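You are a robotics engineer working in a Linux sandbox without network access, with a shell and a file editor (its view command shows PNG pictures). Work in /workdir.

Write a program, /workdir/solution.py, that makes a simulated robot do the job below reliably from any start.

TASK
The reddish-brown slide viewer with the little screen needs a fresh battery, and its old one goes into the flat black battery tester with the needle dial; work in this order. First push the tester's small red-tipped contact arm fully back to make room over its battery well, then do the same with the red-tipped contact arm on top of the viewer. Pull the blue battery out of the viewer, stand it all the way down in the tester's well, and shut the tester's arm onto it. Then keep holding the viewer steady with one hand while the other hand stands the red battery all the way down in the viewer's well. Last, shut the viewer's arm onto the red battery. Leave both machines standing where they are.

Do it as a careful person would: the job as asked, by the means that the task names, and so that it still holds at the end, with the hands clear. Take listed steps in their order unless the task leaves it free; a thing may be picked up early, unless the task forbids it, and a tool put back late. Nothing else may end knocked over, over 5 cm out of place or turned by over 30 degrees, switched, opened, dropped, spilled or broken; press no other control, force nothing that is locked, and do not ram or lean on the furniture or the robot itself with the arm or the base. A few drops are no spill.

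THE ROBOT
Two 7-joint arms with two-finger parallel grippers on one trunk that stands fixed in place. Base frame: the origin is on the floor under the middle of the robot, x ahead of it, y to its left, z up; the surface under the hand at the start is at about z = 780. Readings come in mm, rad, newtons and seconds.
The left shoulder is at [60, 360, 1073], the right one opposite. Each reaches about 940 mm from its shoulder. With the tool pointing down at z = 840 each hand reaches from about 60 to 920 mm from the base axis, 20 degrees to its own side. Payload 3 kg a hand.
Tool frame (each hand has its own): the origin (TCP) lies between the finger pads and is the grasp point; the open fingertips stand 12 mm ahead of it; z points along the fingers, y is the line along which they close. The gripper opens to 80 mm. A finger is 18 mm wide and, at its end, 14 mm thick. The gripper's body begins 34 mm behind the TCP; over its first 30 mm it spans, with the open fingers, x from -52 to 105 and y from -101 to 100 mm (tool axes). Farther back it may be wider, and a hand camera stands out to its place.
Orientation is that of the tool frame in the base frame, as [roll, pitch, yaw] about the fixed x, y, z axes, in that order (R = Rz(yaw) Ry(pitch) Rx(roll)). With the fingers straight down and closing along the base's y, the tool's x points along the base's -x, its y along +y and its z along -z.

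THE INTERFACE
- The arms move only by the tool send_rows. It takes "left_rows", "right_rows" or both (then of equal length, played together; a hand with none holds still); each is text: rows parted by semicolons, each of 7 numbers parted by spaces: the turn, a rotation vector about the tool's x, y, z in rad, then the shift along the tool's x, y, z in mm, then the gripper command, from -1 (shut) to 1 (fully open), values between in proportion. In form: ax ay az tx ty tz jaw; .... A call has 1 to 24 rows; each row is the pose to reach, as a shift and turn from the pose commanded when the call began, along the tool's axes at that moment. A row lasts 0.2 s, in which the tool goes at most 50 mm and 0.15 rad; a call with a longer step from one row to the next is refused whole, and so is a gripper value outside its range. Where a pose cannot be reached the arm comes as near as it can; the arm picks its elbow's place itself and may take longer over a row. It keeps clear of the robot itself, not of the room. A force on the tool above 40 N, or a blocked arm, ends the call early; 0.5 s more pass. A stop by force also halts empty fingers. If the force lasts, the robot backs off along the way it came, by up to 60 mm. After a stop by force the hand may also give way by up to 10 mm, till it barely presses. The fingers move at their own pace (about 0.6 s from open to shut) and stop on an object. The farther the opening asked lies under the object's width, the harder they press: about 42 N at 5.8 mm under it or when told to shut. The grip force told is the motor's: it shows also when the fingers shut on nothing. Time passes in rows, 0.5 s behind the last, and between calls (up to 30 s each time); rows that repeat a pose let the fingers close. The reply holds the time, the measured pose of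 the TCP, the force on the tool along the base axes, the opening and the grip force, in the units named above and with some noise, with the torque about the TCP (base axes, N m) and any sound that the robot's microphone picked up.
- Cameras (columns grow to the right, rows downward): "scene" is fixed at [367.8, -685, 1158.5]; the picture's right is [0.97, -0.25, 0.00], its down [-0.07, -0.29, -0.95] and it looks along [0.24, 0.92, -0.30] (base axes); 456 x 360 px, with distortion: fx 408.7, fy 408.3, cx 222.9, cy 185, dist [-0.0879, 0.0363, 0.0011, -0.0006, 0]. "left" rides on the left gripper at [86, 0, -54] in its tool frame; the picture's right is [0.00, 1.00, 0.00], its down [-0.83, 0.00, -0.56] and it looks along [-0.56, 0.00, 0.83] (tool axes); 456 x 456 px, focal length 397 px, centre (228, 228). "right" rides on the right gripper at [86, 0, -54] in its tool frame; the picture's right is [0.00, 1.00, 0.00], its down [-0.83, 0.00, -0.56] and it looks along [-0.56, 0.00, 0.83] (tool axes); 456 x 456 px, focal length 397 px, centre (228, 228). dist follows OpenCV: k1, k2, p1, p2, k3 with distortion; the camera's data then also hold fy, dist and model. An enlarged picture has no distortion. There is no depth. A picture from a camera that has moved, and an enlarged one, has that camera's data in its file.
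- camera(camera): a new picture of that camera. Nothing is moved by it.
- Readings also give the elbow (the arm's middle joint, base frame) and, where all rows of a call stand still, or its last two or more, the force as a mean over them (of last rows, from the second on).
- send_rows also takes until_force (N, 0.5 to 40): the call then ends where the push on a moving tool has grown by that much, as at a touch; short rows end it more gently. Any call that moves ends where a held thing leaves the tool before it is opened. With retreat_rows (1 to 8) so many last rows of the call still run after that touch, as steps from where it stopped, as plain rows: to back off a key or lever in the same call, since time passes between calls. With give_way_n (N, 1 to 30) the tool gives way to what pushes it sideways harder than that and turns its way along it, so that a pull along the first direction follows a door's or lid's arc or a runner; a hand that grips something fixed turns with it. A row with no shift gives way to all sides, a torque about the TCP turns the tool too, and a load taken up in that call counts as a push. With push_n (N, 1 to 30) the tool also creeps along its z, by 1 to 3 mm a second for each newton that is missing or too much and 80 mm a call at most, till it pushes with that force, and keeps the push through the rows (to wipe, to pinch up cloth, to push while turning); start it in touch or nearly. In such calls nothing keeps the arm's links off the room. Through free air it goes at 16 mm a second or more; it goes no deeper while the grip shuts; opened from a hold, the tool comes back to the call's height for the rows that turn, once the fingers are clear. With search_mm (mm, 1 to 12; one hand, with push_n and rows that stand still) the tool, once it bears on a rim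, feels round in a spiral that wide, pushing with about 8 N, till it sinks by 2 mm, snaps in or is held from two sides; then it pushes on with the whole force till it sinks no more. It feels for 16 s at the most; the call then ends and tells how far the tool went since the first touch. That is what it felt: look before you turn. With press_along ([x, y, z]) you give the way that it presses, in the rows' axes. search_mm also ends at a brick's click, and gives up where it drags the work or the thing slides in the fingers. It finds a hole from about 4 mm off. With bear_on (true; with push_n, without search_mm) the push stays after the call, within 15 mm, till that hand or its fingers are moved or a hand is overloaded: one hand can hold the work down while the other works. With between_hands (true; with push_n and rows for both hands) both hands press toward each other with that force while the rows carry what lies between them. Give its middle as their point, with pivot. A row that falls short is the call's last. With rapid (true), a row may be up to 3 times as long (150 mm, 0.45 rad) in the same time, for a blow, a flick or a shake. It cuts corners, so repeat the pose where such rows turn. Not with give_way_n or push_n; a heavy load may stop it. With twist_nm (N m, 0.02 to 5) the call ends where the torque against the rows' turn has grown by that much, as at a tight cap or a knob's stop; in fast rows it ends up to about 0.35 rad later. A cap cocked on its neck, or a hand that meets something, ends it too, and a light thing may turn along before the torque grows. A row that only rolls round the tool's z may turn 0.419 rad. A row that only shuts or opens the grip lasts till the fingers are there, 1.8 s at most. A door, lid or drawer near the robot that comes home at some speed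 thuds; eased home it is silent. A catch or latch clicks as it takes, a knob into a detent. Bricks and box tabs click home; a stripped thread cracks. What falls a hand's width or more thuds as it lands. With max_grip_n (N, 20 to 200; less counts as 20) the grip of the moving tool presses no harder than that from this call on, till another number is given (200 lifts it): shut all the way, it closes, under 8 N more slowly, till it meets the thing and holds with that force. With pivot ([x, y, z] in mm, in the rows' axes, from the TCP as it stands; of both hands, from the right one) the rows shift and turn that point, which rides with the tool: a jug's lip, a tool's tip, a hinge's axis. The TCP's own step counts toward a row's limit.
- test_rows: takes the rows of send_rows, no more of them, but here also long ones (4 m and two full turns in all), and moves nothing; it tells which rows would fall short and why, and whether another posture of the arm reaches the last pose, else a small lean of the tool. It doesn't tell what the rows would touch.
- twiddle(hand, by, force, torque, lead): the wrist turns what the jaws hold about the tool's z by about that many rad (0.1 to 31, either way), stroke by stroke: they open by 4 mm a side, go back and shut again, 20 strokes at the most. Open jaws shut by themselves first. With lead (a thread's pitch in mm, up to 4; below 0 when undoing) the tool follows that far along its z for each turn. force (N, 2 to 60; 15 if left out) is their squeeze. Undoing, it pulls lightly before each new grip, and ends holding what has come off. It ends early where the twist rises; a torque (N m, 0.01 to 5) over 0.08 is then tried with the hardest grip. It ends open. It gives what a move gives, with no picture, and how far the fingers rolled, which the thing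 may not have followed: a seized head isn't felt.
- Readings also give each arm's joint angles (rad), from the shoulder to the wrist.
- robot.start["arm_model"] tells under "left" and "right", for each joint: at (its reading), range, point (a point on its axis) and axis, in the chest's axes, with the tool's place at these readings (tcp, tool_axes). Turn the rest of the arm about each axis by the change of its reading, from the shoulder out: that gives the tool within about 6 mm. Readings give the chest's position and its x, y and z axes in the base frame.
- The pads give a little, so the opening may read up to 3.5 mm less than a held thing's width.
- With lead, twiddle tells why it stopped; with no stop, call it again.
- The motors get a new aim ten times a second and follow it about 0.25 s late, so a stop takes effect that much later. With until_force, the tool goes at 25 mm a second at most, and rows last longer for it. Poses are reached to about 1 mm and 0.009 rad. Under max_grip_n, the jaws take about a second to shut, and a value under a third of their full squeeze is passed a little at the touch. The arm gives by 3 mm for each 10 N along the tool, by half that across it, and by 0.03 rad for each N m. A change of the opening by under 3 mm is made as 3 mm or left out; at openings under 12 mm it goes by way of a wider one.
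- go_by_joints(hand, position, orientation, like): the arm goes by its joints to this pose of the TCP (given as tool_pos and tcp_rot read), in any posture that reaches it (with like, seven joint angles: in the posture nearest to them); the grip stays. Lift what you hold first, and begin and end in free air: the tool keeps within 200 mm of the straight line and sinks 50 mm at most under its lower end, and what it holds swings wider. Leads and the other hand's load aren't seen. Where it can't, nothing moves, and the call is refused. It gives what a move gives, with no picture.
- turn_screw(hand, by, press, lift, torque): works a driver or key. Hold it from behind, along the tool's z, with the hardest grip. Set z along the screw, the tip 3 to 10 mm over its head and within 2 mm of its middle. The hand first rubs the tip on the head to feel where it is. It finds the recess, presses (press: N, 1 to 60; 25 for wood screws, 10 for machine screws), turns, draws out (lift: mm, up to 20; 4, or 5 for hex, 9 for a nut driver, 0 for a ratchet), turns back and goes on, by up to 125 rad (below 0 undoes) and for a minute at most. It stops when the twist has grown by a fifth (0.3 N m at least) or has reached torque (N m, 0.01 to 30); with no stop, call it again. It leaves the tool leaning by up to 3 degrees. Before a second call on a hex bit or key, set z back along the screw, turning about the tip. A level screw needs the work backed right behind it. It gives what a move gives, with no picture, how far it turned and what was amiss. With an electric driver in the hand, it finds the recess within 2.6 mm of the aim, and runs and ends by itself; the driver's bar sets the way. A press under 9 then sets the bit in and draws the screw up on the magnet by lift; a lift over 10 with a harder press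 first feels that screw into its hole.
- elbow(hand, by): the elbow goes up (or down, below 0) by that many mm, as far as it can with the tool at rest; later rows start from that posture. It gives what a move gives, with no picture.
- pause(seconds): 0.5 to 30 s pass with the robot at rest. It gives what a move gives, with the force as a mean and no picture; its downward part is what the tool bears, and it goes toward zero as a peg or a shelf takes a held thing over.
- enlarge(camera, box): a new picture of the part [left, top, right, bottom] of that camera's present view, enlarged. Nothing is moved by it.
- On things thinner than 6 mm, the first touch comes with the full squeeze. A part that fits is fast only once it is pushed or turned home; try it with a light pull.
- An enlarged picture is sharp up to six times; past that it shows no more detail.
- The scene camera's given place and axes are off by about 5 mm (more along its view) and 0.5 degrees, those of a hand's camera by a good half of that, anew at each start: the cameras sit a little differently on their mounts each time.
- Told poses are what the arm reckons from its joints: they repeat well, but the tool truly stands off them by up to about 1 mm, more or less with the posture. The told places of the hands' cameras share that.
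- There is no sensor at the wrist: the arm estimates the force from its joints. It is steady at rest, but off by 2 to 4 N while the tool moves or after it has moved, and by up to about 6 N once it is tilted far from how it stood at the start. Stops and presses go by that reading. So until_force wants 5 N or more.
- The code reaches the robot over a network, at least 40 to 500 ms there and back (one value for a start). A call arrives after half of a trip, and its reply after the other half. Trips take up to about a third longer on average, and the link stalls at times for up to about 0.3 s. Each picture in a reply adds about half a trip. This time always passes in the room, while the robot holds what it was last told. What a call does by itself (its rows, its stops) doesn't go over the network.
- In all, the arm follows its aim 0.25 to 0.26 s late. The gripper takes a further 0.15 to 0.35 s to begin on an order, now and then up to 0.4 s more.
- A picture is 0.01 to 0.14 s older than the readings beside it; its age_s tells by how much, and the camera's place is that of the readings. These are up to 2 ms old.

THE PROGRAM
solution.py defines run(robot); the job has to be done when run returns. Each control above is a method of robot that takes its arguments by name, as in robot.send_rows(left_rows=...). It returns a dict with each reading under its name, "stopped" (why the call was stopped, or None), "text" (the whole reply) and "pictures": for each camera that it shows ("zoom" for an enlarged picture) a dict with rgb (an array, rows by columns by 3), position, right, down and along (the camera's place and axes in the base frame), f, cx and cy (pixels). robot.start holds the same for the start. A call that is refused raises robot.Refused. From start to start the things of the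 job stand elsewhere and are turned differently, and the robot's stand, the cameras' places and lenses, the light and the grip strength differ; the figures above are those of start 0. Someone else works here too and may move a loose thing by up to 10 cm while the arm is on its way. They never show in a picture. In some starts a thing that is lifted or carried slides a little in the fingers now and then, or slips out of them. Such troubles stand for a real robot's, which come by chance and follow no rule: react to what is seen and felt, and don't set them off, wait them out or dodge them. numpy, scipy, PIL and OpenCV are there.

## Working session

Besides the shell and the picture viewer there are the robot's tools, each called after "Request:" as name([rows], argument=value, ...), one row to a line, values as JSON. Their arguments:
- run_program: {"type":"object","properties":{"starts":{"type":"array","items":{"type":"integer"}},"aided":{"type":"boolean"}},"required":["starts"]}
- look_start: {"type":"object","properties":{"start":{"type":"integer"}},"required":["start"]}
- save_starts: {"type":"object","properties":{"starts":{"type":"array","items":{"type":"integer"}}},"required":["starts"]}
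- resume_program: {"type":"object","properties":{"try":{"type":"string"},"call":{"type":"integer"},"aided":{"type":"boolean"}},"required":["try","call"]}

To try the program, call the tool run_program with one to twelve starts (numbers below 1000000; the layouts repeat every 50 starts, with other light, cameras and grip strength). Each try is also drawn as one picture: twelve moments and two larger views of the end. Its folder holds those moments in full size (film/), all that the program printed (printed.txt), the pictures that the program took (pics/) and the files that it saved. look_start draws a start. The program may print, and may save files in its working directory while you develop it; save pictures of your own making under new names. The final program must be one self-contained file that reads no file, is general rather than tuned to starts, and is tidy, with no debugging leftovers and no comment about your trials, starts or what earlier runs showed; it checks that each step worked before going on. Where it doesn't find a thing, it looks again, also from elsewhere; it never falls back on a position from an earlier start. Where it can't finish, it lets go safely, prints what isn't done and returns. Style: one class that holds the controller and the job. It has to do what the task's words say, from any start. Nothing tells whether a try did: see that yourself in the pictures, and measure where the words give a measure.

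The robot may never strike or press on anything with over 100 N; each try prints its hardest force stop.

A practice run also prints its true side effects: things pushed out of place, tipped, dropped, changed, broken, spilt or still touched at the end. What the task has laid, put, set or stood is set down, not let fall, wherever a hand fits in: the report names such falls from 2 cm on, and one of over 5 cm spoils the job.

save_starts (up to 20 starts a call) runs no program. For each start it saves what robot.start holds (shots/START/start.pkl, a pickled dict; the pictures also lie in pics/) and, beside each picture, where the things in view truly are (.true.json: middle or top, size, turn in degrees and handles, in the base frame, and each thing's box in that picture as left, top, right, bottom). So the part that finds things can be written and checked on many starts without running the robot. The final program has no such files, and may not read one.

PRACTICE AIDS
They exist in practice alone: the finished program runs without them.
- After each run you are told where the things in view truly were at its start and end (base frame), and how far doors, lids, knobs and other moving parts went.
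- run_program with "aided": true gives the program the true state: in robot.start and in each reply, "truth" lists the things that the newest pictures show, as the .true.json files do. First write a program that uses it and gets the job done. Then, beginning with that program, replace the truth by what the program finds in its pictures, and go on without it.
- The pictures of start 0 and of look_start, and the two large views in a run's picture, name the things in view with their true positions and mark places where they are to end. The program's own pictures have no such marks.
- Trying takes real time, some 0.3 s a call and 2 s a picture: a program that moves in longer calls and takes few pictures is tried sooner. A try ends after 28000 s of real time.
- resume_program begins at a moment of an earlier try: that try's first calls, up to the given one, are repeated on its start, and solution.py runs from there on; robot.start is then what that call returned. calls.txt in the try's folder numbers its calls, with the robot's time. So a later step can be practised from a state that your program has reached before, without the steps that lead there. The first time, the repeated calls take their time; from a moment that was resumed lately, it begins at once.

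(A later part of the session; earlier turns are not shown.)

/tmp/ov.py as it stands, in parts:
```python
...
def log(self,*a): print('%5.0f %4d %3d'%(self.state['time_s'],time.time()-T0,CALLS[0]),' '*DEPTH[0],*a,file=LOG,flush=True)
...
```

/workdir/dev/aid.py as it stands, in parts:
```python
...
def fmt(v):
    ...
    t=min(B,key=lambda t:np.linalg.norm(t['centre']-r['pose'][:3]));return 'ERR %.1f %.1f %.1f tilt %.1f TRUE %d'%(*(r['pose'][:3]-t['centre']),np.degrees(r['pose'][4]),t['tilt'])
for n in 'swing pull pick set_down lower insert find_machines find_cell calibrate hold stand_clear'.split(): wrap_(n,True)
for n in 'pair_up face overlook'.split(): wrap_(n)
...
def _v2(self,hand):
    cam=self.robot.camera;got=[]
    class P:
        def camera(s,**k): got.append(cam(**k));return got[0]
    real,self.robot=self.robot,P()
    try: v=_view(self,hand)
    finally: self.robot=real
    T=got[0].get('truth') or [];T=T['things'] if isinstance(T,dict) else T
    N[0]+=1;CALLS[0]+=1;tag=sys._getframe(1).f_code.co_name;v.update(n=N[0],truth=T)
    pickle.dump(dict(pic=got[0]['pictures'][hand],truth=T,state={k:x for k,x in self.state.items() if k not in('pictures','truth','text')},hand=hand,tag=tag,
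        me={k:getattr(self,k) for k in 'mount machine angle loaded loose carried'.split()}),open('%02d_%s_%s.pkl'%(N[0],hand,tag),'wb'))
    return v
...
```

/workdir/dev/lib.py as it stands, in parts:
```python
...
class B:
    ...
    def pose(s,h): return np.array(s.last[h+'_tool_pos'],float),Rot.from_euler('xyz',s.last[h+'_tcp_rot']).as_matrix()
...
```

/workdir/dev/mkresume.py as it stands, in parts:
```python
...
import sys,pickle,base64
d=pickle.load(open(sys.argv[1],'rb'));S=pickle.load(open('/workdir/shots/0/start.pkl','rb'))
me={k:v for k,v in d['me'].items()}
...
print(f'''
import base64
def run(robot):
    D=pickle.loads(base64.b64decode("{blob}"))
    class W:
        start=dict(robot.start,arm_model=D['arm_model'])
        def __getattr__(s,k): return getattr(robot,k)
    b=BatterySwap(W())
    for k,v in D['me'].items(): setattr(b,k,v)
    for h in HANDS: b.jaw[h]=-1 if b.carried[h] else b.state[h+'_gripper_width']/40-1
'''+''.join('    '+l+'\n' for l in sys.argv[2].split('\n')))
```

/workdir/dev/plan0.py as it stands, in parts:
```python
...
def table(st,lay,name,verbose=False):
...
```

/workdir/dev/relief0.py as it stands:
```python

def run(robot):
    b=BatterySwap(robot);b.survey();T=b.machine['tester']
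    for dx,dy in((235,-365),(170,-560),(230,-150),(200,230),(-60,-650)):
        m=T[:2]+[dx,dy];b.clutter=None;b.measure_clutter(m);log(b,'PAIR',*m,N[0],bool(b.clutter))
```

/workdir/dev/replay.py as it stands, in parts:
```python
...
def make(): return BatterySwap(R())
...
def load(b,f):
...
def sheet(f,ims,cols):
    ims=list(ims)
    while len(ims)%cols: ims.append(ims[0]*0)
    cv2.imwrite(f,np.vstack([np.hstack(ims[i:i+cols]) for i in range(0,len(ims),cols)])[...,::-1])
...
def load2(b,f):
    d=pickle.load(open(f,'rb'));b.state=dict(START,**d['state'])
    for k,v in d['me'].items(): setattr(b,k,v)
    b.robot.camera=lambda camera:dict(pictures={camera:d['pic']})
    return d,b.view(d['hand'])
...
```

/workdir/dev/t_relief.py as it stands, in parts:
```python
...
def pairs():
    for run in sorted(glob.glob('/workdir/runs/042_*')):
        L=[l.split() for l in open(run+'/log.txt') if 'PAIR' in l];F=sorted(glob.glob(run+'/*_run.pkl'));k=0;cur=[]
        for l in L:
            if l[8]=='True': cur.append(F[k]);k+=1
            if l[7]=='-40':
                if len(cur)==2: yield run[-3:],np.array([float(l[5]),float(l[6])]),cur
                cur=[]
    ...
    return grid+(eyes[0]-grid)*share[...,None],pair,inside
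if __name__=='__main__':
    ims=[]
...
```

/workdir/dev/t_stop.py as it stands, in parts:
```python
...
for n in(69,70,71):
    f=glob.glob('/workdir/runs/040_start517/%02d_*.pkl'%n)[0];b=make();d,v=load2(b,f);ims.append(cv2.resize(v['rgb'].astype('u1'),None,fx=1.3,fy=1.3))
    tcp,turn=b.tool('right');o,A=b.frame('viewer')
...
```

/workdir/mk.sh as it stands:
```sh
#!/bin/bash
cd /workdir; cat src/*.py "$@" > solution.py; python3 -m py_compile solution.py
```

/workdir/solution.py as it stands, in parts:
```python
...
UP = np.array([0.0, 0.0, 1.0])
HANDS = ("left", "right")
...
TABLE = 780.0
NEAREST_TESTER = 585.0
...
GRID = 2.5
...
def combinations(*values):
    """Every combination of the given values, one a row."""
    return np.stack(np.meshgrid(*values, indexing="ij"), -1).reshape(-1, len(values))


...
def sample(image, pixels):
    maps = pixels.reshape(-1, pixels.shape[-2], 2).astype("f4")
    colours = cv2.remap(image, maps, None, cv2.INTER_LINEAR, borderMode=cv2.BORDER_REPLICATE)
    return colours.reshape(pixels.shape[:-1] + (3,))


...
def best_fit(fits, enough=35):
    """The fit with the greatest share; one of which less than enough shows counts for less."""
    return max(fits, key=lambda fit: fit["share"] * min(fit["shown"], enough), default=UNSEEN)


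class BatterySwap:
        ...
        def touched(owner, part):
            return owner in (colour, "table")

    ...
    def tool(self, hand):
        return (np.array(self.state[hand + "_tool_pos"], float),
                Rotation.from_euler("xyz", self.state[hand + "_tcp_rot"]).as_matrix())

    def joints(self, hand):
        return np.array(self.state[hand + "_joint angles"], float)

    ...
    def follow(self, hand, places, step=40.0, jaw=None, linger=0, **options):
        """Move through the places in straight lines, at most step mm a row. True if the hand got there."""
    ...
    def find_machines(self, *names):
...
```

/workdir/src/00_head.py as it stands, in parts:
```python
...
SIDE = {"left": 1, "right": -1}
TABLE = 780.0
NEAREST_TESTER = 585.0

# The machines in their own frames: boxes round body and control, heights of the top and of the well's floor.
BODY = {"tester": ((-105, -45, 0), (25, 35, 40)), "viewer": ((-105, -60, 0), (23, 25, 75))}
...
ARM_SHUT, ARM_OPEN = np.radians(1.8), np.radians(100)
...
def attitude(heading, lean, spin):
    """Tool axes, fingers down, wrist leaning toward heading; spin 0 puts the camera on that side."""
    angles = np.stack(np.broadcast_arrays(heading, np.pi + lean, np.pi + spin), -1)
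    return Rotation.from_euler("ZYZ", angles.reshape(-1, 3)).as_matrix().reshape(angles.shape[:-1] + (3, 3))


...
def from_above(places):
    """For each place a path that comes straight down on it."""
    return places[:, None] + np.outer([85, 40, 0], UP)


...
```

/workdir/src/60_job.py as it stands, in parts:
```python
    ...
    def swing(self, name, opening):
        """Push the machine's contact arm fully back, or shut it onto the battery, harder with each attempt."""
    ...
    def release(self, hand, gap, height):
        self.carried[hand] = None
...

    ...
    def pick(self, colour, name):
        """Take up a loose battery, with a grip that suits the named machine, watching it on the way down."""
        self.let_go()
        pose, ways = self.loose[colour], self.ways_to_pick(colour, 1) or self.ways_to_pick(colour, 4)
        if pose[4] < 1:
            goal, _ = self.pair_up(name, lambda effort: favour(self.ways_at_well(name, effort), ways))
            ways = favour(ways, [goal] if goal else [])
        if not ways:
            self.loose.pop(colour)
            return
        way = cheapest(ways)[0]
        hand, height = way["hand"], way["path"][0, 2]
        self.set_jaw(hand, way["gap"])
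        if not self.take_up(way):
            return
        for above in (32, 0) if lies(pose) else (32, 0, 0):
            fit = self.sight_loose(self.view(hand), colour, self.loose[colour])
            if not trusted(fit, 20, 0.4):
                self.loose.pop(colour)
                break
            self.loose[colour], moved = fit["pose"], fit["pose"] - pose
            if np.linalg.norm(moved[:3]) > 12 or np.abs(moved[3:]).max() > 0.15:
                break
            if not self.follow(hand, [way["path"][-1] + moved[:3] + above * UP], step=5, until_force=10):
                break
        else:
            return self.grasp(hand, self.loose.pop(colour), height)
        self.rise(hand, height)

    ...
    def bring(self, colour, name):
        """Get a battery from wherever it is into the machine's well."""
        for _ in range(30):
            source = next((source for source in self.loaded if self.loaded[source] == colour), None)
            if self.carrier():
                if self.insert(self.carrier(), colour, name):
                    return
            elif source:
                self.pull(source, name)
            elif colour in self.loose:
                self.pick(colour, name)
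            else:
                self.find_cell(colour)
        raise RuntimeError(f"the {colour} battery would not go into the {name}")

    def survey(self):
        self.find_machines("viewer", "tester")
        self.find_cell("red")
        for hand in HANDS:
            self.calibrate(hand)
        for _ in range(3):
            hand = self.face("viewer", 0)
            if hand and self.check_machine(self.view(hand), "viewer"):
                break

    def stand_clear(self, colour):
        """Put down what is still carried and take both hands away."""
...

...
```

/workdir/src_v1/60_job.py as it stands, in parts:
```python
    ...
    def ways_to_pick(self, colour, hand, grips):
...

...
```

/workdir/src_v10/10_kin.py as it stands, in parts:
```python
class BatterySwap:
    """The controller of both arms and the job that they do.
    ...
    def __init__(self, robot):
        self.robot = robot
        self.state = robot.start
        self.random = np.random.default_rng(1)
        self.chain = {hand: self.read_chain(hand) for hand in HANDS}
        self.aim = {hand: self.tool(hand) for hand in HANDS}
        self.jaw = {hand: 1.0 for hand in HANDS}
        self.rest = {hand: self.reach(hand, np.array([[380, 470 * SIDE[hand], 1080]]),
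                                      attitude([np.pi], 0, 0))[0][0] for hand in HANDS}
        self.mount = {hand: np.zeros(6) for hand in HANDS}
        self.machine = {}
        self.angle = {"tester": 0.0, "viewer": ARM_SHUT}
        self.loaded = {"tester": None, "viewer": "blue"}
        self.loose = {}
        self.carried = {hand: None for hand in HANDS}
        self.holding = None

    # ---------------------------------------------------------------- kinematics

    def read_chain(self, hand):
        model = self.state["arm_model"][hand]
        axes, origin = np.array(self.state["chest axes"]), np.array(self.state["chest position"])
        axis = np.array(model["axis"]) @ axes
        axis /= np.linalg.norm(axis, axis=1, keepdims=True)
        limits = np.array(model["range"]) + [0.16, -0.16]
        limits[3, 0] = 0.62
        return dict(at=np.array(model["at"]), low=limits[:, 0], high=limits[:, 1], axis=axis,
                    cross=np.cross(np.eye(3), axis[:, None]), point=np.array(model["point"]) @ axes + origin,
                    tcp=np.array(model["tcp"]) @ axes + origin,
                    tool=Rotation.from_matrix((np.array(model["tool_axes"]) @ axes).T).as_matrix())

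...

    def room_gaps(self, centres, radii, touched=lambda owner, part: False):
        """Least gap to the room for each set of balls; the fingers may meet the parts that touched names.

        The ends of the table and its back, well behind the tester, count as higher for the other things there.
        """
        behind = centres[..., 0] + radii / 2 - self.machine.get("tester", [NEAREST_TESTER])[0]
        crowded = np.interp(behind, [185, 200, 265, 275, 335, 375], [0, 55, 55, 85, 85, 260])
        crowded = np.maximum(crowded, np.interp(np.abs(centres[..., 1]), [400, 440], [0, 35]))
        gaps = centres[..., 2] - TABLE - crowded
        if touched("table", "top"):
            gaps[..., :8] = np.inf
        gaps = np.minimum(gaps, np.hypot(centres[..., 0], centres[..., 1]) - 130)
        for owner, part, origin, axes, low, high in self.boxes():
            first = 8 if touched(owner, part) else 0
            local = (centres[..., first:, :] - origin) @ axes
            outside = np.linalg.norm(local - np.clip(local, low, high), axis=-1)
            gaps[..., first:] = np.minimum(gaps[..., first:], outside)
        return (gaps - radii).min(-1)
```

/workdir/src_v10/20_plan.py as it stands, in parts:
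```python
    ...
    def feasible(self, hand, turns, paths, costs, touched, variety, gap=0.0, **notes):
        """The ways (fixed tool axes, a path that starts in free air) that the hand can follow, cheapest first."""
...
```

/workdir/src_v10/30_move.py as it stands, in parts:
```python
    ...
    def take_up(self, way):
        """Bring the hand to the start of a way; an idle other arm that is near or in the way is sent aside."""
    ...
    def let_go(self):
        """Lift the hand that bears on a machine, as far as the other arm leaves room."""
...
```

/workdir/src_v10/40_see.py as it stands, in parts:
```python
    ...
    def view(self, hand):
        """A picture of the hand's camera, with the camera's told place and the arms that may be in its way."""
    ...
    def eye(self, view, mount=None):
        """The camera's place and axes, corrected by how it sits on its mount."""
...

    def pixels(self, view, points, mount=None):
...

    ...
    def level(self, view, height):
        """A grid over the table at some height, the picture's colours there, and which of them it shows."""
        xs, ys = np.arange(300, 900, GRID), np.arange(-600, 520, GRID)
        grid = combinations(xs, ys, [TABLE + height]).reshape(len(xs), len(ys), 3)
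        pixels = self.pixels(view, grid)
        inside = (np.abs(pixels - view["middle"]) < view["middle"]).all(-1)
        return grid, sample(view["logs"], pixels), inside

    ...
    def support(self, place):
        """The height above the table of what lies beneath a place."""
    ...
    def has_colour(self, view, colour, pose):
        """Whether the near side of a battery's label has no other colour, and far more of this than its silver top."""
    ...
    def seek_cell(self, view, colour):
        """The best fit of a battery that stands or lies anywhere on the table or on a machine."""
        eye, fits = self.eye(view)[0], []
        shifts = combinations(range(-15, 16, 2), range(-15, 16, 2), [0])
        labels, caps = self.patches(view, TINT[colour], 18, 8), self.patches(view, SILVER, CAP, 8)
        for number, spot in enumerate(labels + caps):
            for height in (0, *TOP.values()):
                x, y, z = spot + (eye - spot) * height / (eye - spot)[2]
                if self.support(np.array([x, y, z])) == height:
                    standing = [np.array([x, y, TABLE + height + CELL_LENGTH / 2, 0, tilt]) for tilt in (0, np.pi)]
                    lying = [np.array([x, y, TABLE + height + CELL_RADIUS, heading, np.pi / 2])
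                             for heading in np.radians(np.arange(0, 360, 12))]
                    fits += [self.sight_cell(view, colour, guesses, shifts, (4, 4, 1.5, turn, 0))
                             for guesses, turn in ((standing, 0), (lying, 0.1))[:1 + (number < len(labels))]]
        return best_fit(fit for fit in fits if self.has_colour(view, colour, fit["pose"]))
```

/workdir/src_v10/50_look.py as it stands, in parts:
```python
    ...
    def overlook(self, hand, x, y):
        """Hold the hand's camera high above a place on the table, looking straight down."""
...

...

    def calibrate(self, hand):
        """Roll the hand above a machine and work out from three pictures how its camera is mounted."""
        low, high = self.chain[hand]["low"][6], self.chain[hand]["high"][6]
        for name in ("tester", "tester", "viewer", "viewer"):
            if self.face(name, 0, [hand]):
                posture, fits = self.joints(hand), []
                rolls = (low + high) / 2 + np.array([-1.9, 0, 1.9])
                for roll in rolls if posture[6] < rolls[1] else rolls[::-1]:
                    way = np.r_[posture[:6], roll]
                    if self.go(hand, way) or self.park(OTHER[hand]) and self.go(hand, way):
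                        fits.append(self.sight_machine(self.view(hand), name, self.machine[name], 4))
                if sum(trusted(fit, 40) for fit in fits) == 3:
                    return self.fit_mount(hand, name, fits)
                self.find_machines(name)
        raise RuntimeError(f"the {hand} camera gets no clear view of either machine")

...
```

```bash
cd /workdir; export OMP_NUM_THREADS=1; python3 - <<'EOF'
def sub(f,a,b):
    s=open(f).read();assert s.count(a)==1,(f,a,s.count(a));open(f,'w').write(s.replace(a,b))
sub('src/10_kin.py','        self.holding = None\n','        self.holding = None\n        self.clutter = None\n')
sub('src/10_kin.py','''    def room_gaps(self, centres, radii, touched=lambda owner, part: False):
        """Least gap to the room for each set of balls; the fingers may meet the parts that touched names.

        The ends of the table and its back, well behind the tester, count as higher for the other things there.
        """
        behind = centres[..., 0] + radii / 2 - self.machine.get("tester", [NEAREST_TESTER])[0]
        crowded = np.interp(behind, [185, 200, 265, 275, 335, 375], [0, 55, 55, 85, 85, 260])
        crowded = np.maximum(crowded, np.interp(np.abs(centres[..., 1]), [400, 440], [0, 35]))
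        gaps = centres[..., 2] - TABLE - crowded
        if touched("table", "top"):
            gaps[..., :8] = np.inf
''','''    def crowding(self, places, margin):
        """How high other things may stand at places: at the ends of the table, and at its back behind the tester."""
        behind = places[..., 0] + margin - self.machine.get("tester", [NEAREST_TESTER])[0]
        return np.maximum(np.interp(behind, [185, 200, 265, 275, 335, 375], [0, 55, 55, 85, 85, 260]),
                          np.interp(np.abs(places[..., 1]), [400, 440], [0, 35]))

    def room_gaps(self, centres, radii, touched=lambda owner, part: False):
        """Least gap to the room for each set of balls; the fingers may meet the parts that touched names."""
        crowded = self.crowding(centres, radii / 2)
        if self.clutter:
            crowded[(np.linalg.norm(centres[..., :2] - self.clutter["middle"], axis=-1) < 150) & (crowded < 100)] = 0
        gaps = centres[..., 2] - TABLE - crowded
        if touched("table", "top"):
            gaps[..., :8] = np.inf
        if self.clutter:
            gaps = np.minimum(gaps, self.clutter["points"].query(centres, distance_upper_bound=120)[0])
''')
sub('src/40_see.py','''        return best_fit(fit for fit in fits if self.has_colour(view, colour, fit["pose"]))
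''','''        return best_fit(fit for fit in fits if self.has_colour(view, colour, fit["pose"]))

    def sight_clutter(self, far, near, middle):
        """Points that fill the other things round a place, from two pictures taken one behind the other."""
        span = np.arange(-300, 300, GRID / 2)
        grid = combinations(middle[0] - span, middle[1] + span, [TABLE]).reshape(len(span), -1, 3).swapaxes(0, 1)
        pair = [cv2.GaussianBlur(sample(view["logs"], self.pixels(view, grid)), (0, 0), 0.8) for view in (far, near)]
        matcher = cv2.StereoSGBM_create(-4, 32, 5, 600, 4000, 1, 15, 10, speckleWindowSize=60, speckleRange=2)
        shifts = matcher.compute(*(cv2.convertScaleAbs(logs, alpha=70, beta=-150) for logs in pair)) / 16 * GRID / 2
        shares = shifts / (shifts + np.linalg.norm(far["place"] - near["place"]))
        tops = (grid + shares[..., None] * (self.eye(far)[0] - grid))[::3, ::3].reshape(-1, 3)
        tops = tops[self.room_gaps(tops[:, None], np.zeros(1), lambda owner, part: owner == "table") > 10]
        points = (tops[:, None] - np.outer(np.arange(0, 100, 6), UP)).reshape(-1, 3)
        heights = points[:, 2] - TABLE
        return points[(heights > 13) & (heights < self.crowding(points, 20))]
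''')
sub('src/50_look.py','''    def calibrate(self, hand):
''','''    def measure_clutter(self, middle):
        """See what really stands round a place where the table may be crowded, for plans to go by."""
        for hand in HANDS if middle[1] > 0 else HANDS[::-1]:
            views = [self.view(hand) for back in (10, 90) if self.overlook(hand, middle[0] - back, middle[1])]
            if len(views) == 2:
                self.clutter = dict(middle=middle, points=cKDTree(self.sight_clutter(*views, middle)))
                return

    def calibrate(self, hand):
''')
sub('src/60_job.py','''        if pose[4] < 1:
            goal''','''        if not ways:
            self.measure_clutter(pose[:2])
            ways = self.ways_to_pick(colour, 4)
        if pose[4] < 1:
            goal''')
sub('src/60_job.py','''                self.pick(colour, name)
''','''                self.pick(colour, name)
                self.clutter = None
''')
print('edited')
EOF
./mk.sh; awk 'length>120' solution.py; grep -c cKDTree solution.py; cd dev; python3 - <<'EOF'
from replay import *
b=make();F=sorted(glob.glob('/workdir/runs/042_start615/1[12]_*'));V=[load2(b,f)[1] for f in F]
P=b.sight_clutter(*V,np.array([820,-225.]));print(P.shape)
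for Q in(P,P[:0]):
    b.clutter=dict(middle=np.array([820,-225.]),points=cKDTree(Q));print(b.gaps('right',b.joints('right')[None]))
EOF
cd ..; ./mk.sh dev/aid.py dev/relief0.py
```

```text
edited
2
(4794, 3)
[[140.35212321 471.4465332 ]]
[[140.35212321 471.4465332 ]]
```

Request:
run_program(starts=[615,607,371], aided=true)

```text
start 615: the program ran to its end; ended at 56 s after 40 calls; force stops 0; side effects: none; picture: runs/044_start615/film.png
truly, at the start (base frame, mm): tester contact arm middle [577.0, 140.0, 846.0], turned to -0.0 degrees (shut 0.0, open 100.0); viewer contact arm middle [706.0, -306.0, 877.0], turned to 1.8 degrees (shut 0.0, open 100.0); battery middle [705.0, -299.0, 850.0], turned -177.0 degrees; tester well top [585.0, 140.0, 795.0], turned -90.0 degrees; slide viewer middle [665.0, -318.0, 827.0], turned 3.0 degrees; battery middle [627.0, -88.0, 805.0], turned -10.0 degrees; viewer battery well top [705.0, -298.0, 825.0], turned 3.0 degrees; test key middle [560.0, 202.0, 824.0], slid to -0.0 (shut 0.0, open 4.0); battery tester middle [580.0, 180.0, 812.0], turned -90.0 degrees; old statement middle [722.0, 160.0, 780.0], turned -92.0 degrees; viewer switch middle [707.0, -367.0, 816.0], turned to 0.0 degrees (shut 0.0, open 60.0); book plate middle [722.0, 335.0, 780.0], turned -88.0 degrees
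truly, at the end (base frame, mm): tester contact arm middle [577.0, 140.0, 846.0], turned to -0.0 degrees (shut 0.0, open 100.0); viewer contact arm middle [706.0, -306.0, 877.0], turned to 1.8 degrees (shut 0.0, open 100.0); battery middle [705.0, -299.0, 850.0], turned -177.0 degrees; tester well top [585.0, 140.0, 795.0], turned -90.0 degrees; slide viewer middle [665.0, -318.0, 827.0], turned 3.0 degrees; battery middle [627.0, -88.0, 805.0], turned -10.0 degrees; viewer battery well top [705.0, -298.0, 825.0], turned 3.0 degrees; tare key middle [702.0, 486.0, 805.0], slid to -0.0 (shut 0.0, open 4.0); test key middle [560.0, 202.0, 824.0], slid to -0.0 (shut 0.0, open 4.0); book plate middle [722.0, 335.0, 780.0], turned -88.0 degrees; battery tester middle [580.0, 180.0, 812.0], turned -90.0 degrees; letter scale middle [770.0, 530.0, 794.0], turned -95.0 degrees; stamp pad middle [550.0, 550.0, 787.0], turned 90.0 degrees; record card middle [850.0, 335.0, 780.0], turned -90.0 degrees; old statement middle [722.0, 160.0, 780.0], turned -92.0 degrees
truly, parts that move: tester contact arm turns from 0 (shut) to 100 (open) degrees: -0 at the start, -0 to -0 on the way, -0 at the end; viewer contact arm turns from 0 (shut) to 100 (open) degrees: 1.8 at the start, 1.8 to 1.8 on the way, 1.8 at the end; test key slides from 0 (shut) to 4 (open) mm: -0 at the start, -0 to -0 on the way, -0 at the end; viewer switch turns from 0 (shut) to 60 (open) degrees: 0 at the start, 0 to 0 on the way, 0 at the end; tare key slides from 0 (shut) to 4 (open) mm: -0 at the start, -0 to -0 on the way, -0 at the end; seal press lever turns from 0 (shut) to 36 (open) degrees: -0 at the start, -0 to -0 on the way, -0 at the end; repeat switch slides from 0 (shut) to 30 (open) mm: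 0 at the start, 0 to 0 on the way, 0 at the end; adding machine plus key slides from 0 (shut) to 4 (open) mm: -0 at the start, -0 to -0 on the way, -0 at the end

start 607: the program ran to its end; ended at 67 s after 40 calls; force stops 0; side effects: none; picture: runs/044_start607/film.png
truly, at the start (base frame, mm): tester contact arm middle [677.0, 240.0, 846.0], turned to -0.0 degrees (shut 0.0, open 100.0); viewer contact arm middle [685.0, -143.0, 877.0], turned to 1.8 degrees (shut 0.0, open 100.0); battery middle [691.0, -148.0, 850.0], turned 50.0 degrees; tester well top [685.0, 240.0, 795.0], turned -90.0 degrees; slide viewer middle [703.0, -105.0, 827.0], turned -130.0 degrees; battery middle [722.0, 143.0, 805.0], turned -52.0 degrees; viewer battery well top [691.0, -148.0, 825.0], turned -130.0 degrees; viewer switch middle [639.0, -102.0, 816.0], turned to 0.0 degrees (shut 0.0, open 60.0); test key middle [660.0, 302.0, 824.0], slid to -0.0 (shut 0.0, open 4.0); battery tester middle [680.0, 280.0, 812.0], turned -90.0 degrees; old statement middle [822.0, 260.0, 780.0], turned -92.0 degrees
truly, at the end (base frame, mm): tester contact arm middle [677.0, 240.0, 846.0], turned to -0.0 degrees (shut 0.0, open 100.0); viewer contact arm middle [685.0, -143.0, 877.0], turned to 1.8 degrees (shut 0.0, open 100.0); battery middle [691.0, -148.0, 850.0], turned 50.0 degrees; tester well top [685.0, 240.0, 795.0], turned -90.0 degrees; slide viewer middle [703.0, -105.0, 827.0], turned -130.0 degrees; battery middle [722.0, 143.0, 805.0], turned -52.0 degrees; viewer battery well top [691.0, -148.0, 825.0], turned -130.0 degrees; tare key middle [802.0, 586.0, 805.0], slid to -0.0 (shut 0.0, open 4.0); test key middle [660.0, 302.0,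 824.0], slid to -0.0 (shut 0.0, open 4.0); book plate middle [822.0, 435.0, 780.0], turned -88.0 degrees; battery tester middle [680.0, 280.0, 812.0], turned -90.0 degrees; letter scale middle [870.0, 630.0, 794.0], turned -95.0 degrees; stamp pad middle [650.0, 650.0, 787.0], turned 90.0 degrees; record card middle [950.0, 435.0, 780.0], turned -90.0 degrees; old statement middle [822.0, 260.0, 780.0], turned -92.0 degrees
truly, parts that move: tester contact arm turns from 0 (shut) to 100 (open) degrees: -0 at the start, -0 to -0 on the way, -0 at the end; viewer contact arm turns from 0 (shut) to 100 (open) degrees: 1.8 at the start, 1.8 to 1.8 on the way, 1.8 at the end; viewer switch turns from 0 (shut) to 60 (open) degrees: 0 at the start, 0 to 0 on the way, 0 at the end; test key slides from 0 (shut) to 4 (open) mm: -0 at the start, -0 to -0 on the way, -0 at the end; tare key slides from 0 (shut) to 4 (open) mm: -0 at the start, -0 to -0 on the way, -0 at the end; desk stapler lever turns from 0 (shut) to 36 (open) degrees: -0 at the start, -0 to -0 on the way, -0 at the end; seal press lever turns from 0 (shut) to 36 (open) degrees: -0 at the start, -0 to -0 on the way, -0 at the end; repeat switch slides from 0 (shut) to 30 (open) mm: 0 at the start, 0 to 0 on the way, 0 at the end

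start 371: the program ran to its end; ended at 84 s after 45 calls; force stops 0; side effects: none; picture: runs/044_start371/film.png
truly, at the start (base frame, mm): tester contact arm middle [577.0, 90.0, 846.0], turned to -0.0 degrees (shut 0.0, open 100.0); viewer contact arm middle [706.0, -84.0, 877.0], turned to 1.8 degrees (shut 0.0, open 100.0); battery middle [699.0, -85.0, 850.0], turned -79.0 degrees; tester well top [585.0, 90.0, 795.0], turned -90.0 degrees; slide viewer middle [724.0, -122.0, 827.0], turned 101.0 degrees; battery middle [460.0, 87.0, 805.0], turned 146.0 degrees; viewer battery well top [699.0, -85.0, 825.0], turned 101.0 degrees; test key middle [560.0, 152.0, 824.0], slid to -0.0 (shut 0.0, open 4.0); battery tester middle [580.0, 130.0, 812.0], turned -90.0 degrees; rechargeable battery middle [800.0, -390.0, 805.0], turned -71.0 degrees; old statement middle [722.0, 110.0, 780.0], turned -92.0 degrees; book plate middle [722.0, 285.0, 780.0], turned -88.0 degrees; rechargeable battery middle [800.0, -435.0, 805.0], turned -180.0 degrees; staple strip middle [865.0, -280.0, 783.0], turned -90.0 degrees; rubber stamp middle [875.0, -170.0, 819.0], turned -90.0 degrees; staple strip middle [865.0, -315.0, 783.0], turned -83.0 degrees
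truly, at the end (base frame, mm): tester contact arm middle [577.0, 90.0, 846.0], turned to -0.0 degrees (shut 0.0, open 100.0); viewer contact arm middle [706.0, -84.0, 877.0], turned to 1.8 degrees (shut 0.0, open 100.0); battery middle [699.0, -85.0, 850.0], turned -79.0 degrees; tester well top [585.0, 90.0, 795.0], turned -90.0 degrees; slide viewer middle [724.0, -122.0, 827.0], turned 101.0 degrees; battery middle [460.0, 87.0, 805.0], turned 146.0 degrees; viewer battery well top [699.0, -85.0, 825.0], turned 101.0 degrees; tare key middle [702.0, 436.0, 805.0], slid to -0.0 (shut 0.0, open 4.0); test key middle [560.0, 152.0, 824.0], slid to -0.0 (shut 0.0, open 4.0); book plate middle [722.0, 285.0, 780.0], turned -88.0 degrees; battery tester middle [580.0, 130.0, 812.0], turned -90.0 degrees; letter scale middle [770.0, 480.0, 794.0], turned -95.0 degrees; stamp pad middle [550.0, 500.0, 787.0], turned 90.0 degrees; record card middle [850.0, 285.0, 780.0], turned -90.0 degrees; old statement middle [722.0, 110.0, 780.0], turned -92.0 degrees; repeat switch middle [946.0, 426.0, 842.0], slid to 0.0 (shut 0.0, open 30.0)
truly, parts that move: tester contact arm turns from 0 (shut) to 100 (open) degrees: -0 at the start, -0 to -0 on the way, -0 at the end; viewer contact arm turns from 0 (shut) to 100 (open) degrees: 1.8 at the start, 1.8 to 1.8 on the way, 1.8 at the end; test key slides from 0 (shut) to 4 (open) mm: -0 at the start, -0 to -0 on the way, -0 at the end; tare key slides from 0 (shut) to 4 (open) mm: -0 at the start, -0 to -0 on the way, -0 at the end; viewer switch turns from 0 (shut) to 60 (open) degrees: 0 at the start, 0 to 0 on the way, 0 at the end; sorting table left drawer slides from 0 (shut) to 288 (open) mm: 0 at the start, 0 to 0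 on the way, 0 at the end; seal press lever turns from 0 (shut) to 36 (open) degrees: -0 at the start, -0 to -0 on the way, -0 at the end; adding machine handle turns from 0 (shut) to 55 (open) degrees: -0 at the start, -0 to -0 on the way, -0 at the end
```

```bash
cd /workdir; export OMP_NUM_THREADS=1; cp dev/solution_041.py /tmp/keep.py; ./mk.sh; cat > dev/t_relief2.py <<'EOF'
from replay import *
def pairs():
    for run in sorted(glob.glob('/workdir/runs/044_*')):
        for l in [l.split() for l in open(run+'/log.txt') if 'PAIR' in l]:
            if l[7]=='True': yield run[-3:],np.array([float(l[4]),float(l[5])]),[glob.glob(run+'/%02d_*.pkl'%(int(l[6])+k))[0] for k in(-1,0)]
            else: print('none',run,l)
if __name__=='__main__':
    ims=[]
    for run,m,F in pairs():
        b=make();V=[load2(b,f)[1] for f in F];t=time.time();P=b.sight_clutter(*V,m);t=time.time()-t
        s=np.arange(-200,200,1.25);G=combinations(m[0]-s,m[1]-s,[780]).reshape(len(s),-1,3);im=(255*(sample(V[0]['rgb'],b.pixels(V[0],G))/255)**.7).astype('u1')
        for p in P[np.argsort(P[:,2])]:
            c=cv2.applyColorMap(np.uint8([[min(255,(p[2]-780)*3)]]),cv2.COLORMAP_TURBO)[0,0,::-1];cv2.circle(im,(int((m[1]-p[1]+200)/1.25),int((m[0]-p[0]+200)/1.25)),1,c.tolist(),-1)
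        cv2.circle(im,(160,160),120,(255,255,255));cv2.putText(im,'%s %d %d'%(run,*m),(4,14),0,.5,(0,0,0));ims.append(im);print(run,m.round(),len(P),'%.1fs'%t)
    sheet('/tmp/rel2.png',ims,5)
EOF
cd dev; python3 t_relief2.py
```

```text
371 [ 820. -275.] 5267 0.1s
371 [ 755. -470.] 10157 0.1s
371 [815. -60.] 1402 0.2s
371 [785. 320.] 9044 0.1s
371 [ 525. -560.] 6528 0.1s
607 [ 920. -124.] 5174 0.1s
607 [ 855. -319.] 2542 0.1s
607 [915.  91.] 1292 0.1s
607 [885. 471.] 8153 0.1s
607 [ 625. -409.] 1818 0.1s
615 [ 820. -225.] 6003 0.1s
615 [ 755. -420.] 2874 0.1s
615 [815. -10.] 1483 0.1s
615 [785. 370.] 7762 0.1s
615 [ 525. -510.] 2786 0.1s
```

View /tmp/rel2.png

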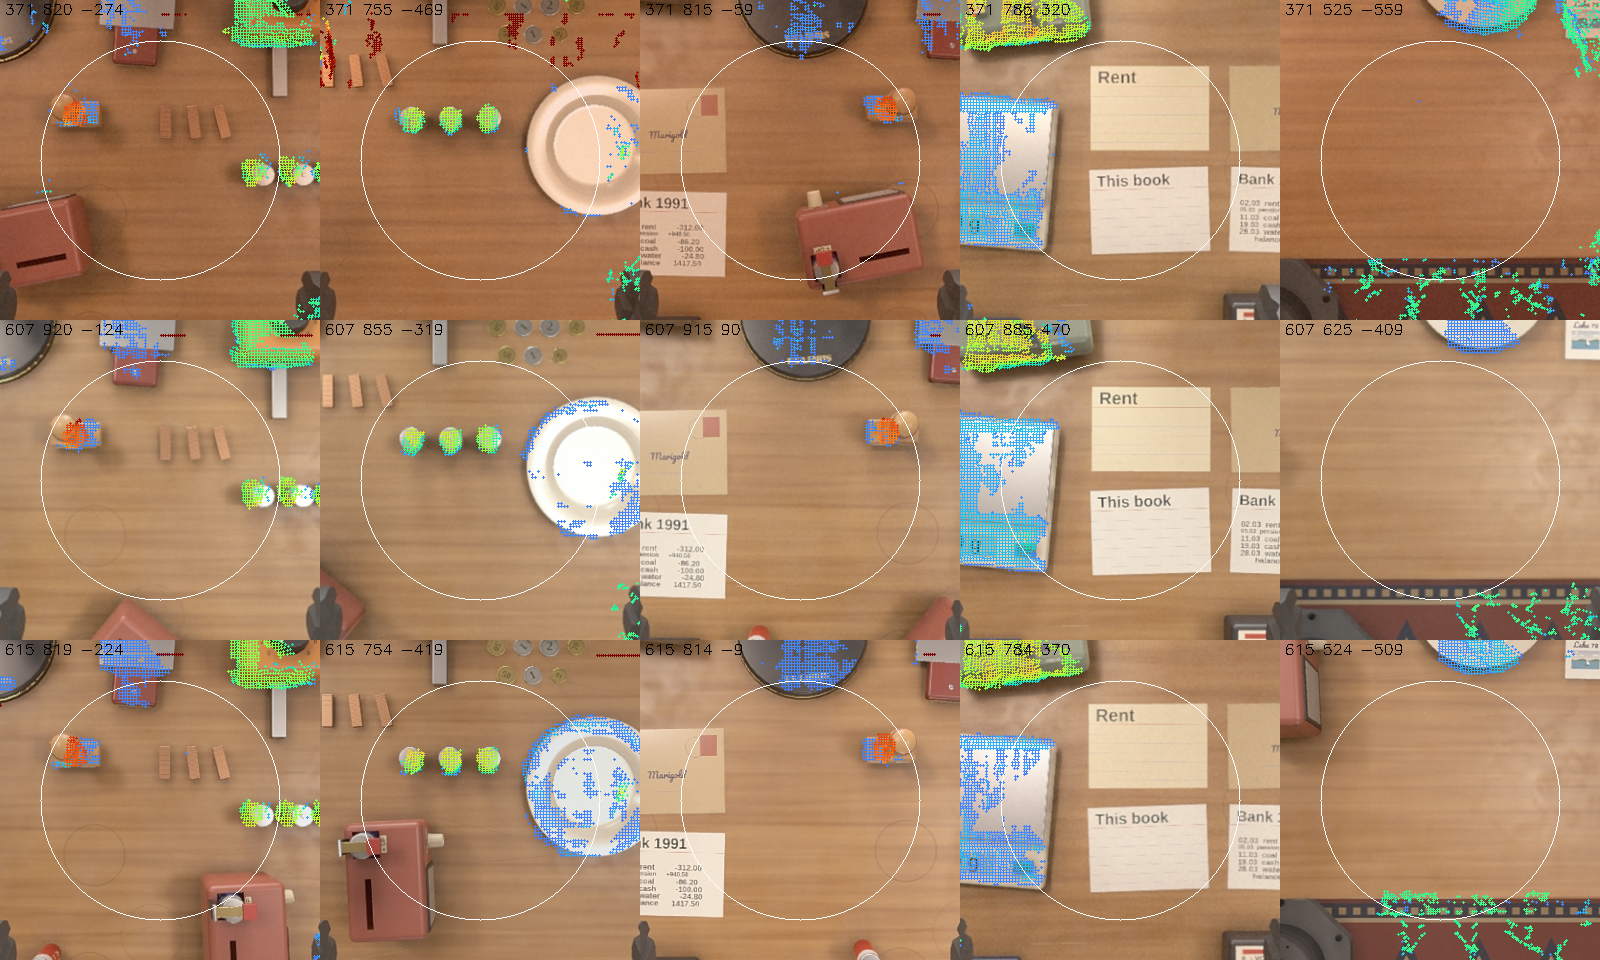

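```bash
cd /workdir; export OMP_NUM_THREADS=1; python3 - <<'EOF'
def sub(f,a,b):
    s=open(f).read();assert s.count(a)==1,(f,a,s.count(a));open(f,'w').write(s.replace(a,b))
sub('src/00_head.py','TABLE = 780.0\nNEAREST_TESTER = 585.0\n','''TABLE = 780.0
# The back of the table, where other things stand, begins so far behind the tester, and not before so far ahead.
BEHIND_TESTER, NEAREST_BACK = 185.0, 770.0
''')
sub('src/10_kin.py','        self.clutter = None\n','        self.back, self.clutter = NEAREST_BACK, None\n')
sub('src/10_kin.py','''        """How high other things may stand at places: at the ends of the table, and at its back behind the tester."""
        behind = places[..., 0] + margin - self.machine.get("tester", [NEAREST_TESTER])[0]
        return np.maximum(np.interp(behind, [185, 200, 265, 275, 335, 375], [0, 55, 55, 85, 85, 260]),
                          np.interp(np.abs(places[..., 1]), [400, 440], [0, 35]))
''','''        """How high other things may stand at places near the back and the ends of the table."""
        back = np.interp(places[..., 0] + margin - self.back, [0, 15, 80, 90, 150, 190], [0, 55, 55, 85, 85, 260])
        return np.maximum(back, np.interp(np.abs(places[..., 1]), [400, 440], [0, 35]))
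''')
sub('src/40_see.py','xs, ys = np.arange(300, 900, GRID), np','xs, ys = self.back + np.arange(-470, 130, GRID), np')
sub('src/60_job.py','''        self.find_machines("viewer", "tester")
''','''        self.find_machines("viewer", "tester")
        self.back = self.machine["tester"][0] + BEHIND_TESTER
''')
sub('src/60_job.py','''            if not self.follow(hand, [way["path"][-1] + moved[:3] + above * UP], step=5, until_force=10):
                break
''','''            place = way["path"][-1] + moved[:3] + above * UP
            self.follow(hand, [place], step=5, until_force=10)
            if np.linalg.norm(self.tool(hand)[0] - place) > 5:
                break
''')
sub('dev/aid.py',"'mount machine angle loaded loose carried'","'mount machine angle loaded loose carried back'")
sub('dev/aid.py',"calibrate hold stand_clear'","calibrate hold stand_clear measure_clutter'")
import pickle,base64
S=pickle.load(open('shots/0/start.pkl','rb'))
open('dev/res615.py','w').write('''
import base64
def run(robot):
    M=pickle.loads(base64.b64decode("%s"))
    class W:
        start=dict(robot.start,arm_model=M)
        def __getattr__(s,k): return getattr(robot,k)
    b=BatterySwap(W())
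    for h in HANDS: b.jaw[h]=-1
    b.angle=dict(viewer=ARM_OPEN,tester=ARM_SHUT);b.loaded=dict(viewer=None,tester='blue')
    b.survey();b.bring('red','viewer');b.swing('viewer',False);b.stand_clear('red')
'''%base64.b64encode(pickle.dumps(S['arm_model'])).decode())
print('edited')
EOF
./mk.sh; awk 'length>120' solution.py; grep -n NEAREST solution.py; ./mk.sh dev/aid.py dev/res615.py
```

```text
edited
19:BEHIND_TESTER, NEAREST_BACK = 185.0, 770.0
256:        self.back, self.clutter = NEAREST_BACK, None
```

Request:
resume_program(try="041_start615", call=102, aided=true)

```text
start 615: the program ran to its end; ended at 402 s after 116 calls; force stops 0; side effects: none; picture: runs/045_start615/film.png
truly, at the start (base frame, mm): tester contact arm middle [577.0, 140.0, 846.0], turned to -0.0 degrees (shut 0.0, open 100.0); viewer contact arm middle [706.0, -306.0, 877.0], turned to 1.8 degrees (shut 0.0, open 100.0); battery middle [705.0, -299.0, 850.0], turned -177.0 degrees; tester well top [585.0, 140.0, 795.0], turned -90.0 degrees; slide viewer middle [665.0, -318.0, 827.0], turned 3.0 degrees; battery middle [627.0, -88.0, 805.0], turned -10.0 degrees; viewer battery well top [705.0, -298.0, 825.0], turned 3.0 degrees; test key middle [560.0, 202.0, 824.0], slid to -0.0 (shut 0.0, open 4.0); battery tester middle [580.0, 180.0, 812.0], turned -90.0 degrees; old statement middle [722.0, 160.0, 780.0], turned -92.0 degrees; viewer switch middle [707.0, -367.0, 816.0], turned to 0.0 degrees (shut 0.0, open 60.0); book plate middle [722.0, 335.0, 780.0], turned -88.0 degrees
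truly, at the end (base frame, mm): tester contact arm middle [578.0, 142.0, 847.0], turned to 1.4 degrees (shut 0.0, open 100.0); viewer contact arm middle [704.0, -304.0, 877.0], turned to 1.4 degrees (shut 0.0, open 100.0); battery middle [586.0, 142.0, 820.0], turned 52.0 degrees; tester well top [586.0, 142.0, 795.0], turned -90.0 degrees; slide viewer middle [663.0, -317.0, 827.0], turned 4.0 degrees; battery middle [703.0, -296.0, 850.0], turned 150.0 degrees; viewer battery well top [703.0, -297.0, 825.0], turned 4.0 degrees; test key middle [561.0, 204.0, 824.0], slid to -0.0 (shut 0.0, open 4.0); viewer switch middle [706.0, -365.0, 816.0], turned to 0.0 degrees (shut 0.0, open 60.0); battery tester middle [581.0, 182.0, 812.0], turned -90.0 degrees
truly, parts that move: tester contact arm turns from 0 (shut) to 100 (open) degrees: -0 at the start, -0 to 100 on the way, 1.4 at the end; viewer contact arm turns from 0 (shut) to 100 (open) degrees: 1.8 at the start, 1.3 to 100 on the way, 1.4 at the end; test key slides from 0 (shut) to 4 (open) mm: -0 at the start, -0 to -0 on the way, -0 at the end; viewer switch turns from 0 (shut) to 60 (open) degrees: 0 at the start, 0 to 0 on the way, 0 at the end; tare key slides from 0 (shut) to 4 (open) mm: -0 at the start, -0 to -0 on the way, -0 at the end; desk stapler lever turns from 0 (shut) to 36 (open) degrees: -0 at the start, -0 to -0 on the way, -0 at the end; number wheel turns from 0 (shut) to 270 (open) degrees: 0 at the start, 0 to 0 on the way, 0 at the end
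```

```bash
cd /workdir; d=$(ls -d runs/045*); echo $d; grep -v -E "sight_in_well|sight_machine|seek_machine" $d/log.txt | cut -c1-200 | tail -60
```

```text
runs/045_start615
  234  426  24   = seek_cell #14 red -> fit(54 0.83 [819.7 -223.5 792.7 3.269 1.571]) ERR -0.3 1.5 -0.3 tilt 90.0 TRUE 90
  234  426  24  > calibrate left
  240  432  25   = face tester 0 (left) -> left 
  248  444  31   = fit_mount left tester (fit(127 0.99 [587.7 143.3 782.4 -1.566]), fit(151 0.97 [585.2 142.4 781.6 -1.566]), fit(156 0.99 [587.4 140.8 781.9 -1.567])) -> None [1.013 0.941 1.896 0.006
  248  444  31  > calibrate right
  254  451  33   = face tester 0 (right) -> right 
  263  464  39   = fit_mount right tester (fit(128 0.99 [587.7 142.1 784.1 -1.566]), fit(142 0.99 [585.1 139.6 784.2 -1.567]), fit(141 0.99 [583.8 142.4 783.5 -1.565])) -> None [-1.189 0.295 4.432 0.0
  266  467  40  = face viewer 0 -> right 
  266  468  41  > pick red viewer
  266  469  41   > measure_clutter [819.7 -223.5]
  273  477  42    = overlook right 809.74 -223.53 -> True 
  274  479  44    = overlook right 729.74 -223.53 -> True 
  284  493  49   = sight_loose #24 red [819.7 -223.5 792.7 3.269 1.571] -> fit(68 0.75 [820.3 -225.6 792.7 3.255 1.571]) ERR 0.3 -0.6 -0.3 tilt 90.0 TRUE 90
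  287  497  51   = sight_loose #25 red [820.3 -225.6 792.7 3.255 1.571] -> fit(68 0.66 [820.6 -225.5 792.6 3.262 1.571]) ERR 0.6 -0.5 -0.4 tilt 90.0 TRUE 90
  293  506  54   = grasp right [820.6 -225.5 792.6 3.262 1.571] 881.68 -> None w 24.9
  293  506  54  > insert right red viewer
  293  506  54   = pair_up viewer _ -> (None, None) 
  293  506  54   = pair_up viewer _ -> (None, None) 
  293  506  54   = pair_up viewer _ -> (None, None) 
  293  506  54   = pair_up viewer _ -> (None, None) 
  293  506  54   > set_down right red
  298  517  59    = sight_load #26 red -> fit(0 0.00 0) 
  304  528  60    STOP set_down stopped in row 24 (right hand): the force on the tool changed by as much as was asked; the commanded pose now  short [-0.147 -0.141 -6.914] F [-1.0, -1.5, -0.6]
  307  533  62    = release right 46.90 904.89 -> None 
  307  533  63   = sight_arm #27 viewer -> fit(0 0.00 [701.7 -276.5 874.9 1.588] tell 673.3) deg 91.0 TRUE 100.0
  316  545  66   = face viewer 0.50 -> left 
  316  545  67   = sight_arm #28 viewer -> fit(36 0.64 [703.6 -275.9 874.9 1.723] tell 3.7) deg 98.7 TRUE 100.0
  316  545  67  < insert right red viewer -> False 
  316  545  67  > pick red viewer
  316  546  67   = pair_up viewer _ -> (way(right c3 lean0.60 g[0.600 3.142]), way(left c9 lean1.07)) 
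  326  559  72   = sight_loose #29 red [509.0 -22.7 805.0 -2.480 0.000] -> fit(55 0.71 [508.2 -23.5 805.1 -2.480 0.000]) ERR -0.8 -1.5 0.1 tilt 0.0 TRUE 0
  329  563  74   = sight_loose #30 red [508.2 -23.5 805.1 -2.480 0.000] -> fit(64 0.65 [508.4 -23.4 805.0 -2.480 0.000]) ERR -0.6 -1.4 -0.0 tilt 0.0 TRUE 0
  331  567  76   = sight_loose #31 red [508.4 -23.4 805.0 -2.480 0.000] -> fit(68 0.69 [508.4 -23.4 804.7 -2.480 0.000]) ERR -0.6 -1.4 -0.3 tilt 0.0 TRUE 0
  335  573  79   = grasp right [508.4 -23.4 804.7 -2.480 0.000] 910.50 -> None w 24.9
  335  573  79  > insert right red viewer
  335  573  79   = pair_up viewer _ -> (way(right c8 lean0.60 g[0.599 3.142]), way(left c5 lean0.97)) 
  340  582  81   > hold way(left c5 lean0.97)
  352  603  87    STOP hold stopped in row 10 (left hand): the force on the tool changed by as much as was asked; the commanded pose now l short [-0.610 0.190 -5.242] F [-2.2, -1.6, 0.2]
  354  607  88   < hold way(left c5 lean0.97) -> True 
  354  607  88   > lower right red viewer
  354  608  89    = sight_load #33 red -> fit(65 0.61 [705.0 -295.9 934.5 -1.221 -0.001]) ERR 0.0 0.1 -1.5 tilt -0.1 TRUE 0
  357  617  91    = sight_load #34 red -> fit(68 0.64 [703.6 -295.4 886.3 -1.219 -0.017]) ERR -0.4 -0.4 -0.7 tilt -1.0 TRUE 0
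  362  626  92    STOP lower stopped in row 16 (right hand): the force on the tool changed by as much as was asked; the commanded pose now  short [0.279 -0.383 -7.1] F [-1.2, -1.3, -0.8]
  364  632  94    = release right 38.00 954.79 -> None 
  364  632  94   < lower right red viewer -> True 
  364  633  95  < insert right red viewer -> True 
  364  633  95  > swing viewer False
  364  633  95   = pair_up viewer _ -> (way(right c0 lean0.30), way(left c6 lean1.00)) 
  367  636  96   SHORT rise [0.200 -1.500 13.3] F [-2.8, 0.1, -1.9]
  367  636  96   > hold way(left c6 lean1.00)
  377  647 102    STOP hold stopped in row 10 (left hand): the force on the tool changed by as much as was asked; the commanded pose now l short [0.421 0.160 -5.157] F [-1.8, -0.7, -0.1]
  378  650 103    SHORT hold [-0.200 2.600 0.100] F [-1.9, 0.9, 14.3]
  378  650 103   < hold way(left c6 lean1.00) -> True 
  388  673 108   SHORT swing [0.460 -0.333 -4.994] F [-3.7, 0.3, 8.4]
  390  678 109   SHORT swing [-0.479 0.518 5.273] F [-0.7, 0.7, -1.9]
  390  678 110   = sight_arm #38 viewer -> fit(33 0.94 [700.9 -276.2 875.1 0.032] tell 1.3) deg 1.8 TRUE 1.3
  392  681 111   SHORT rise [-0.900 -1.900 12.9] F [-1.4, -0.4, -1.2]
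  397  686 113   = face viewer 0.50 -> left 
  397  687 114   = sight_arm #39 viewer -> fit(35 0.86 [703.6 -276.3 875.1 0.034] tell 2.8) deg 1.9 TRUE 1.4
  397  687 114  > stand_clear red
```

```bash
cd /workdir; export OMP_NUM_THREADS=1; cat > dev/drop.py <<'EOF'

_ins=B_.insert;DONE=set();RNG=np.random.default_rng()
def _ins2(self,hand,colour,name):
    if colour not in DONE and self.carried[hand]:
        DONE.add(colour);self.let_go()
        foot,axis=self.carried[hand]
        T=self.machine["tester"];x,y,heading=RNG.uniform((T[0]+120,T[1]-460,0),(T[0]+250,T[1]+200,2*np.pi),(900,3)).T
        lean,tilt=np.arctan2(axis[0],-axis[2]),0.5
        turns=attitude(heading,lean-np.copysign(tilt,lean),np.pi)
        spots=np.c_[x,y,np.full(len(x),TABLE+92)]
        ok=np.array([self.support(p)==0 for p in spots])
        ways=self.feasible(hand,turns,from_above(spots-turns@(foot+axis*25))[:,1:],RNG.uniform(0,60,len(x))+100*~ok,lambda o,p:False,0.15,56)
        if ways and self.take_up(ways[0]) and self.carried[hand]:
            self.follow(hand,[ways[0]['path'][-1]],step=8);self.release(hand,56,ways[0]['path'][0,2])
            log(self,'DROPPED',colour,fmt(ways[0]['path'][-1]-T[:3]))
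            return False
    return _ins(self,hand,colour,name)
B_.insert=_ins2
EOF
./mk.sh dev/aid.py dev/drop.py
```

```text
(no output)
```

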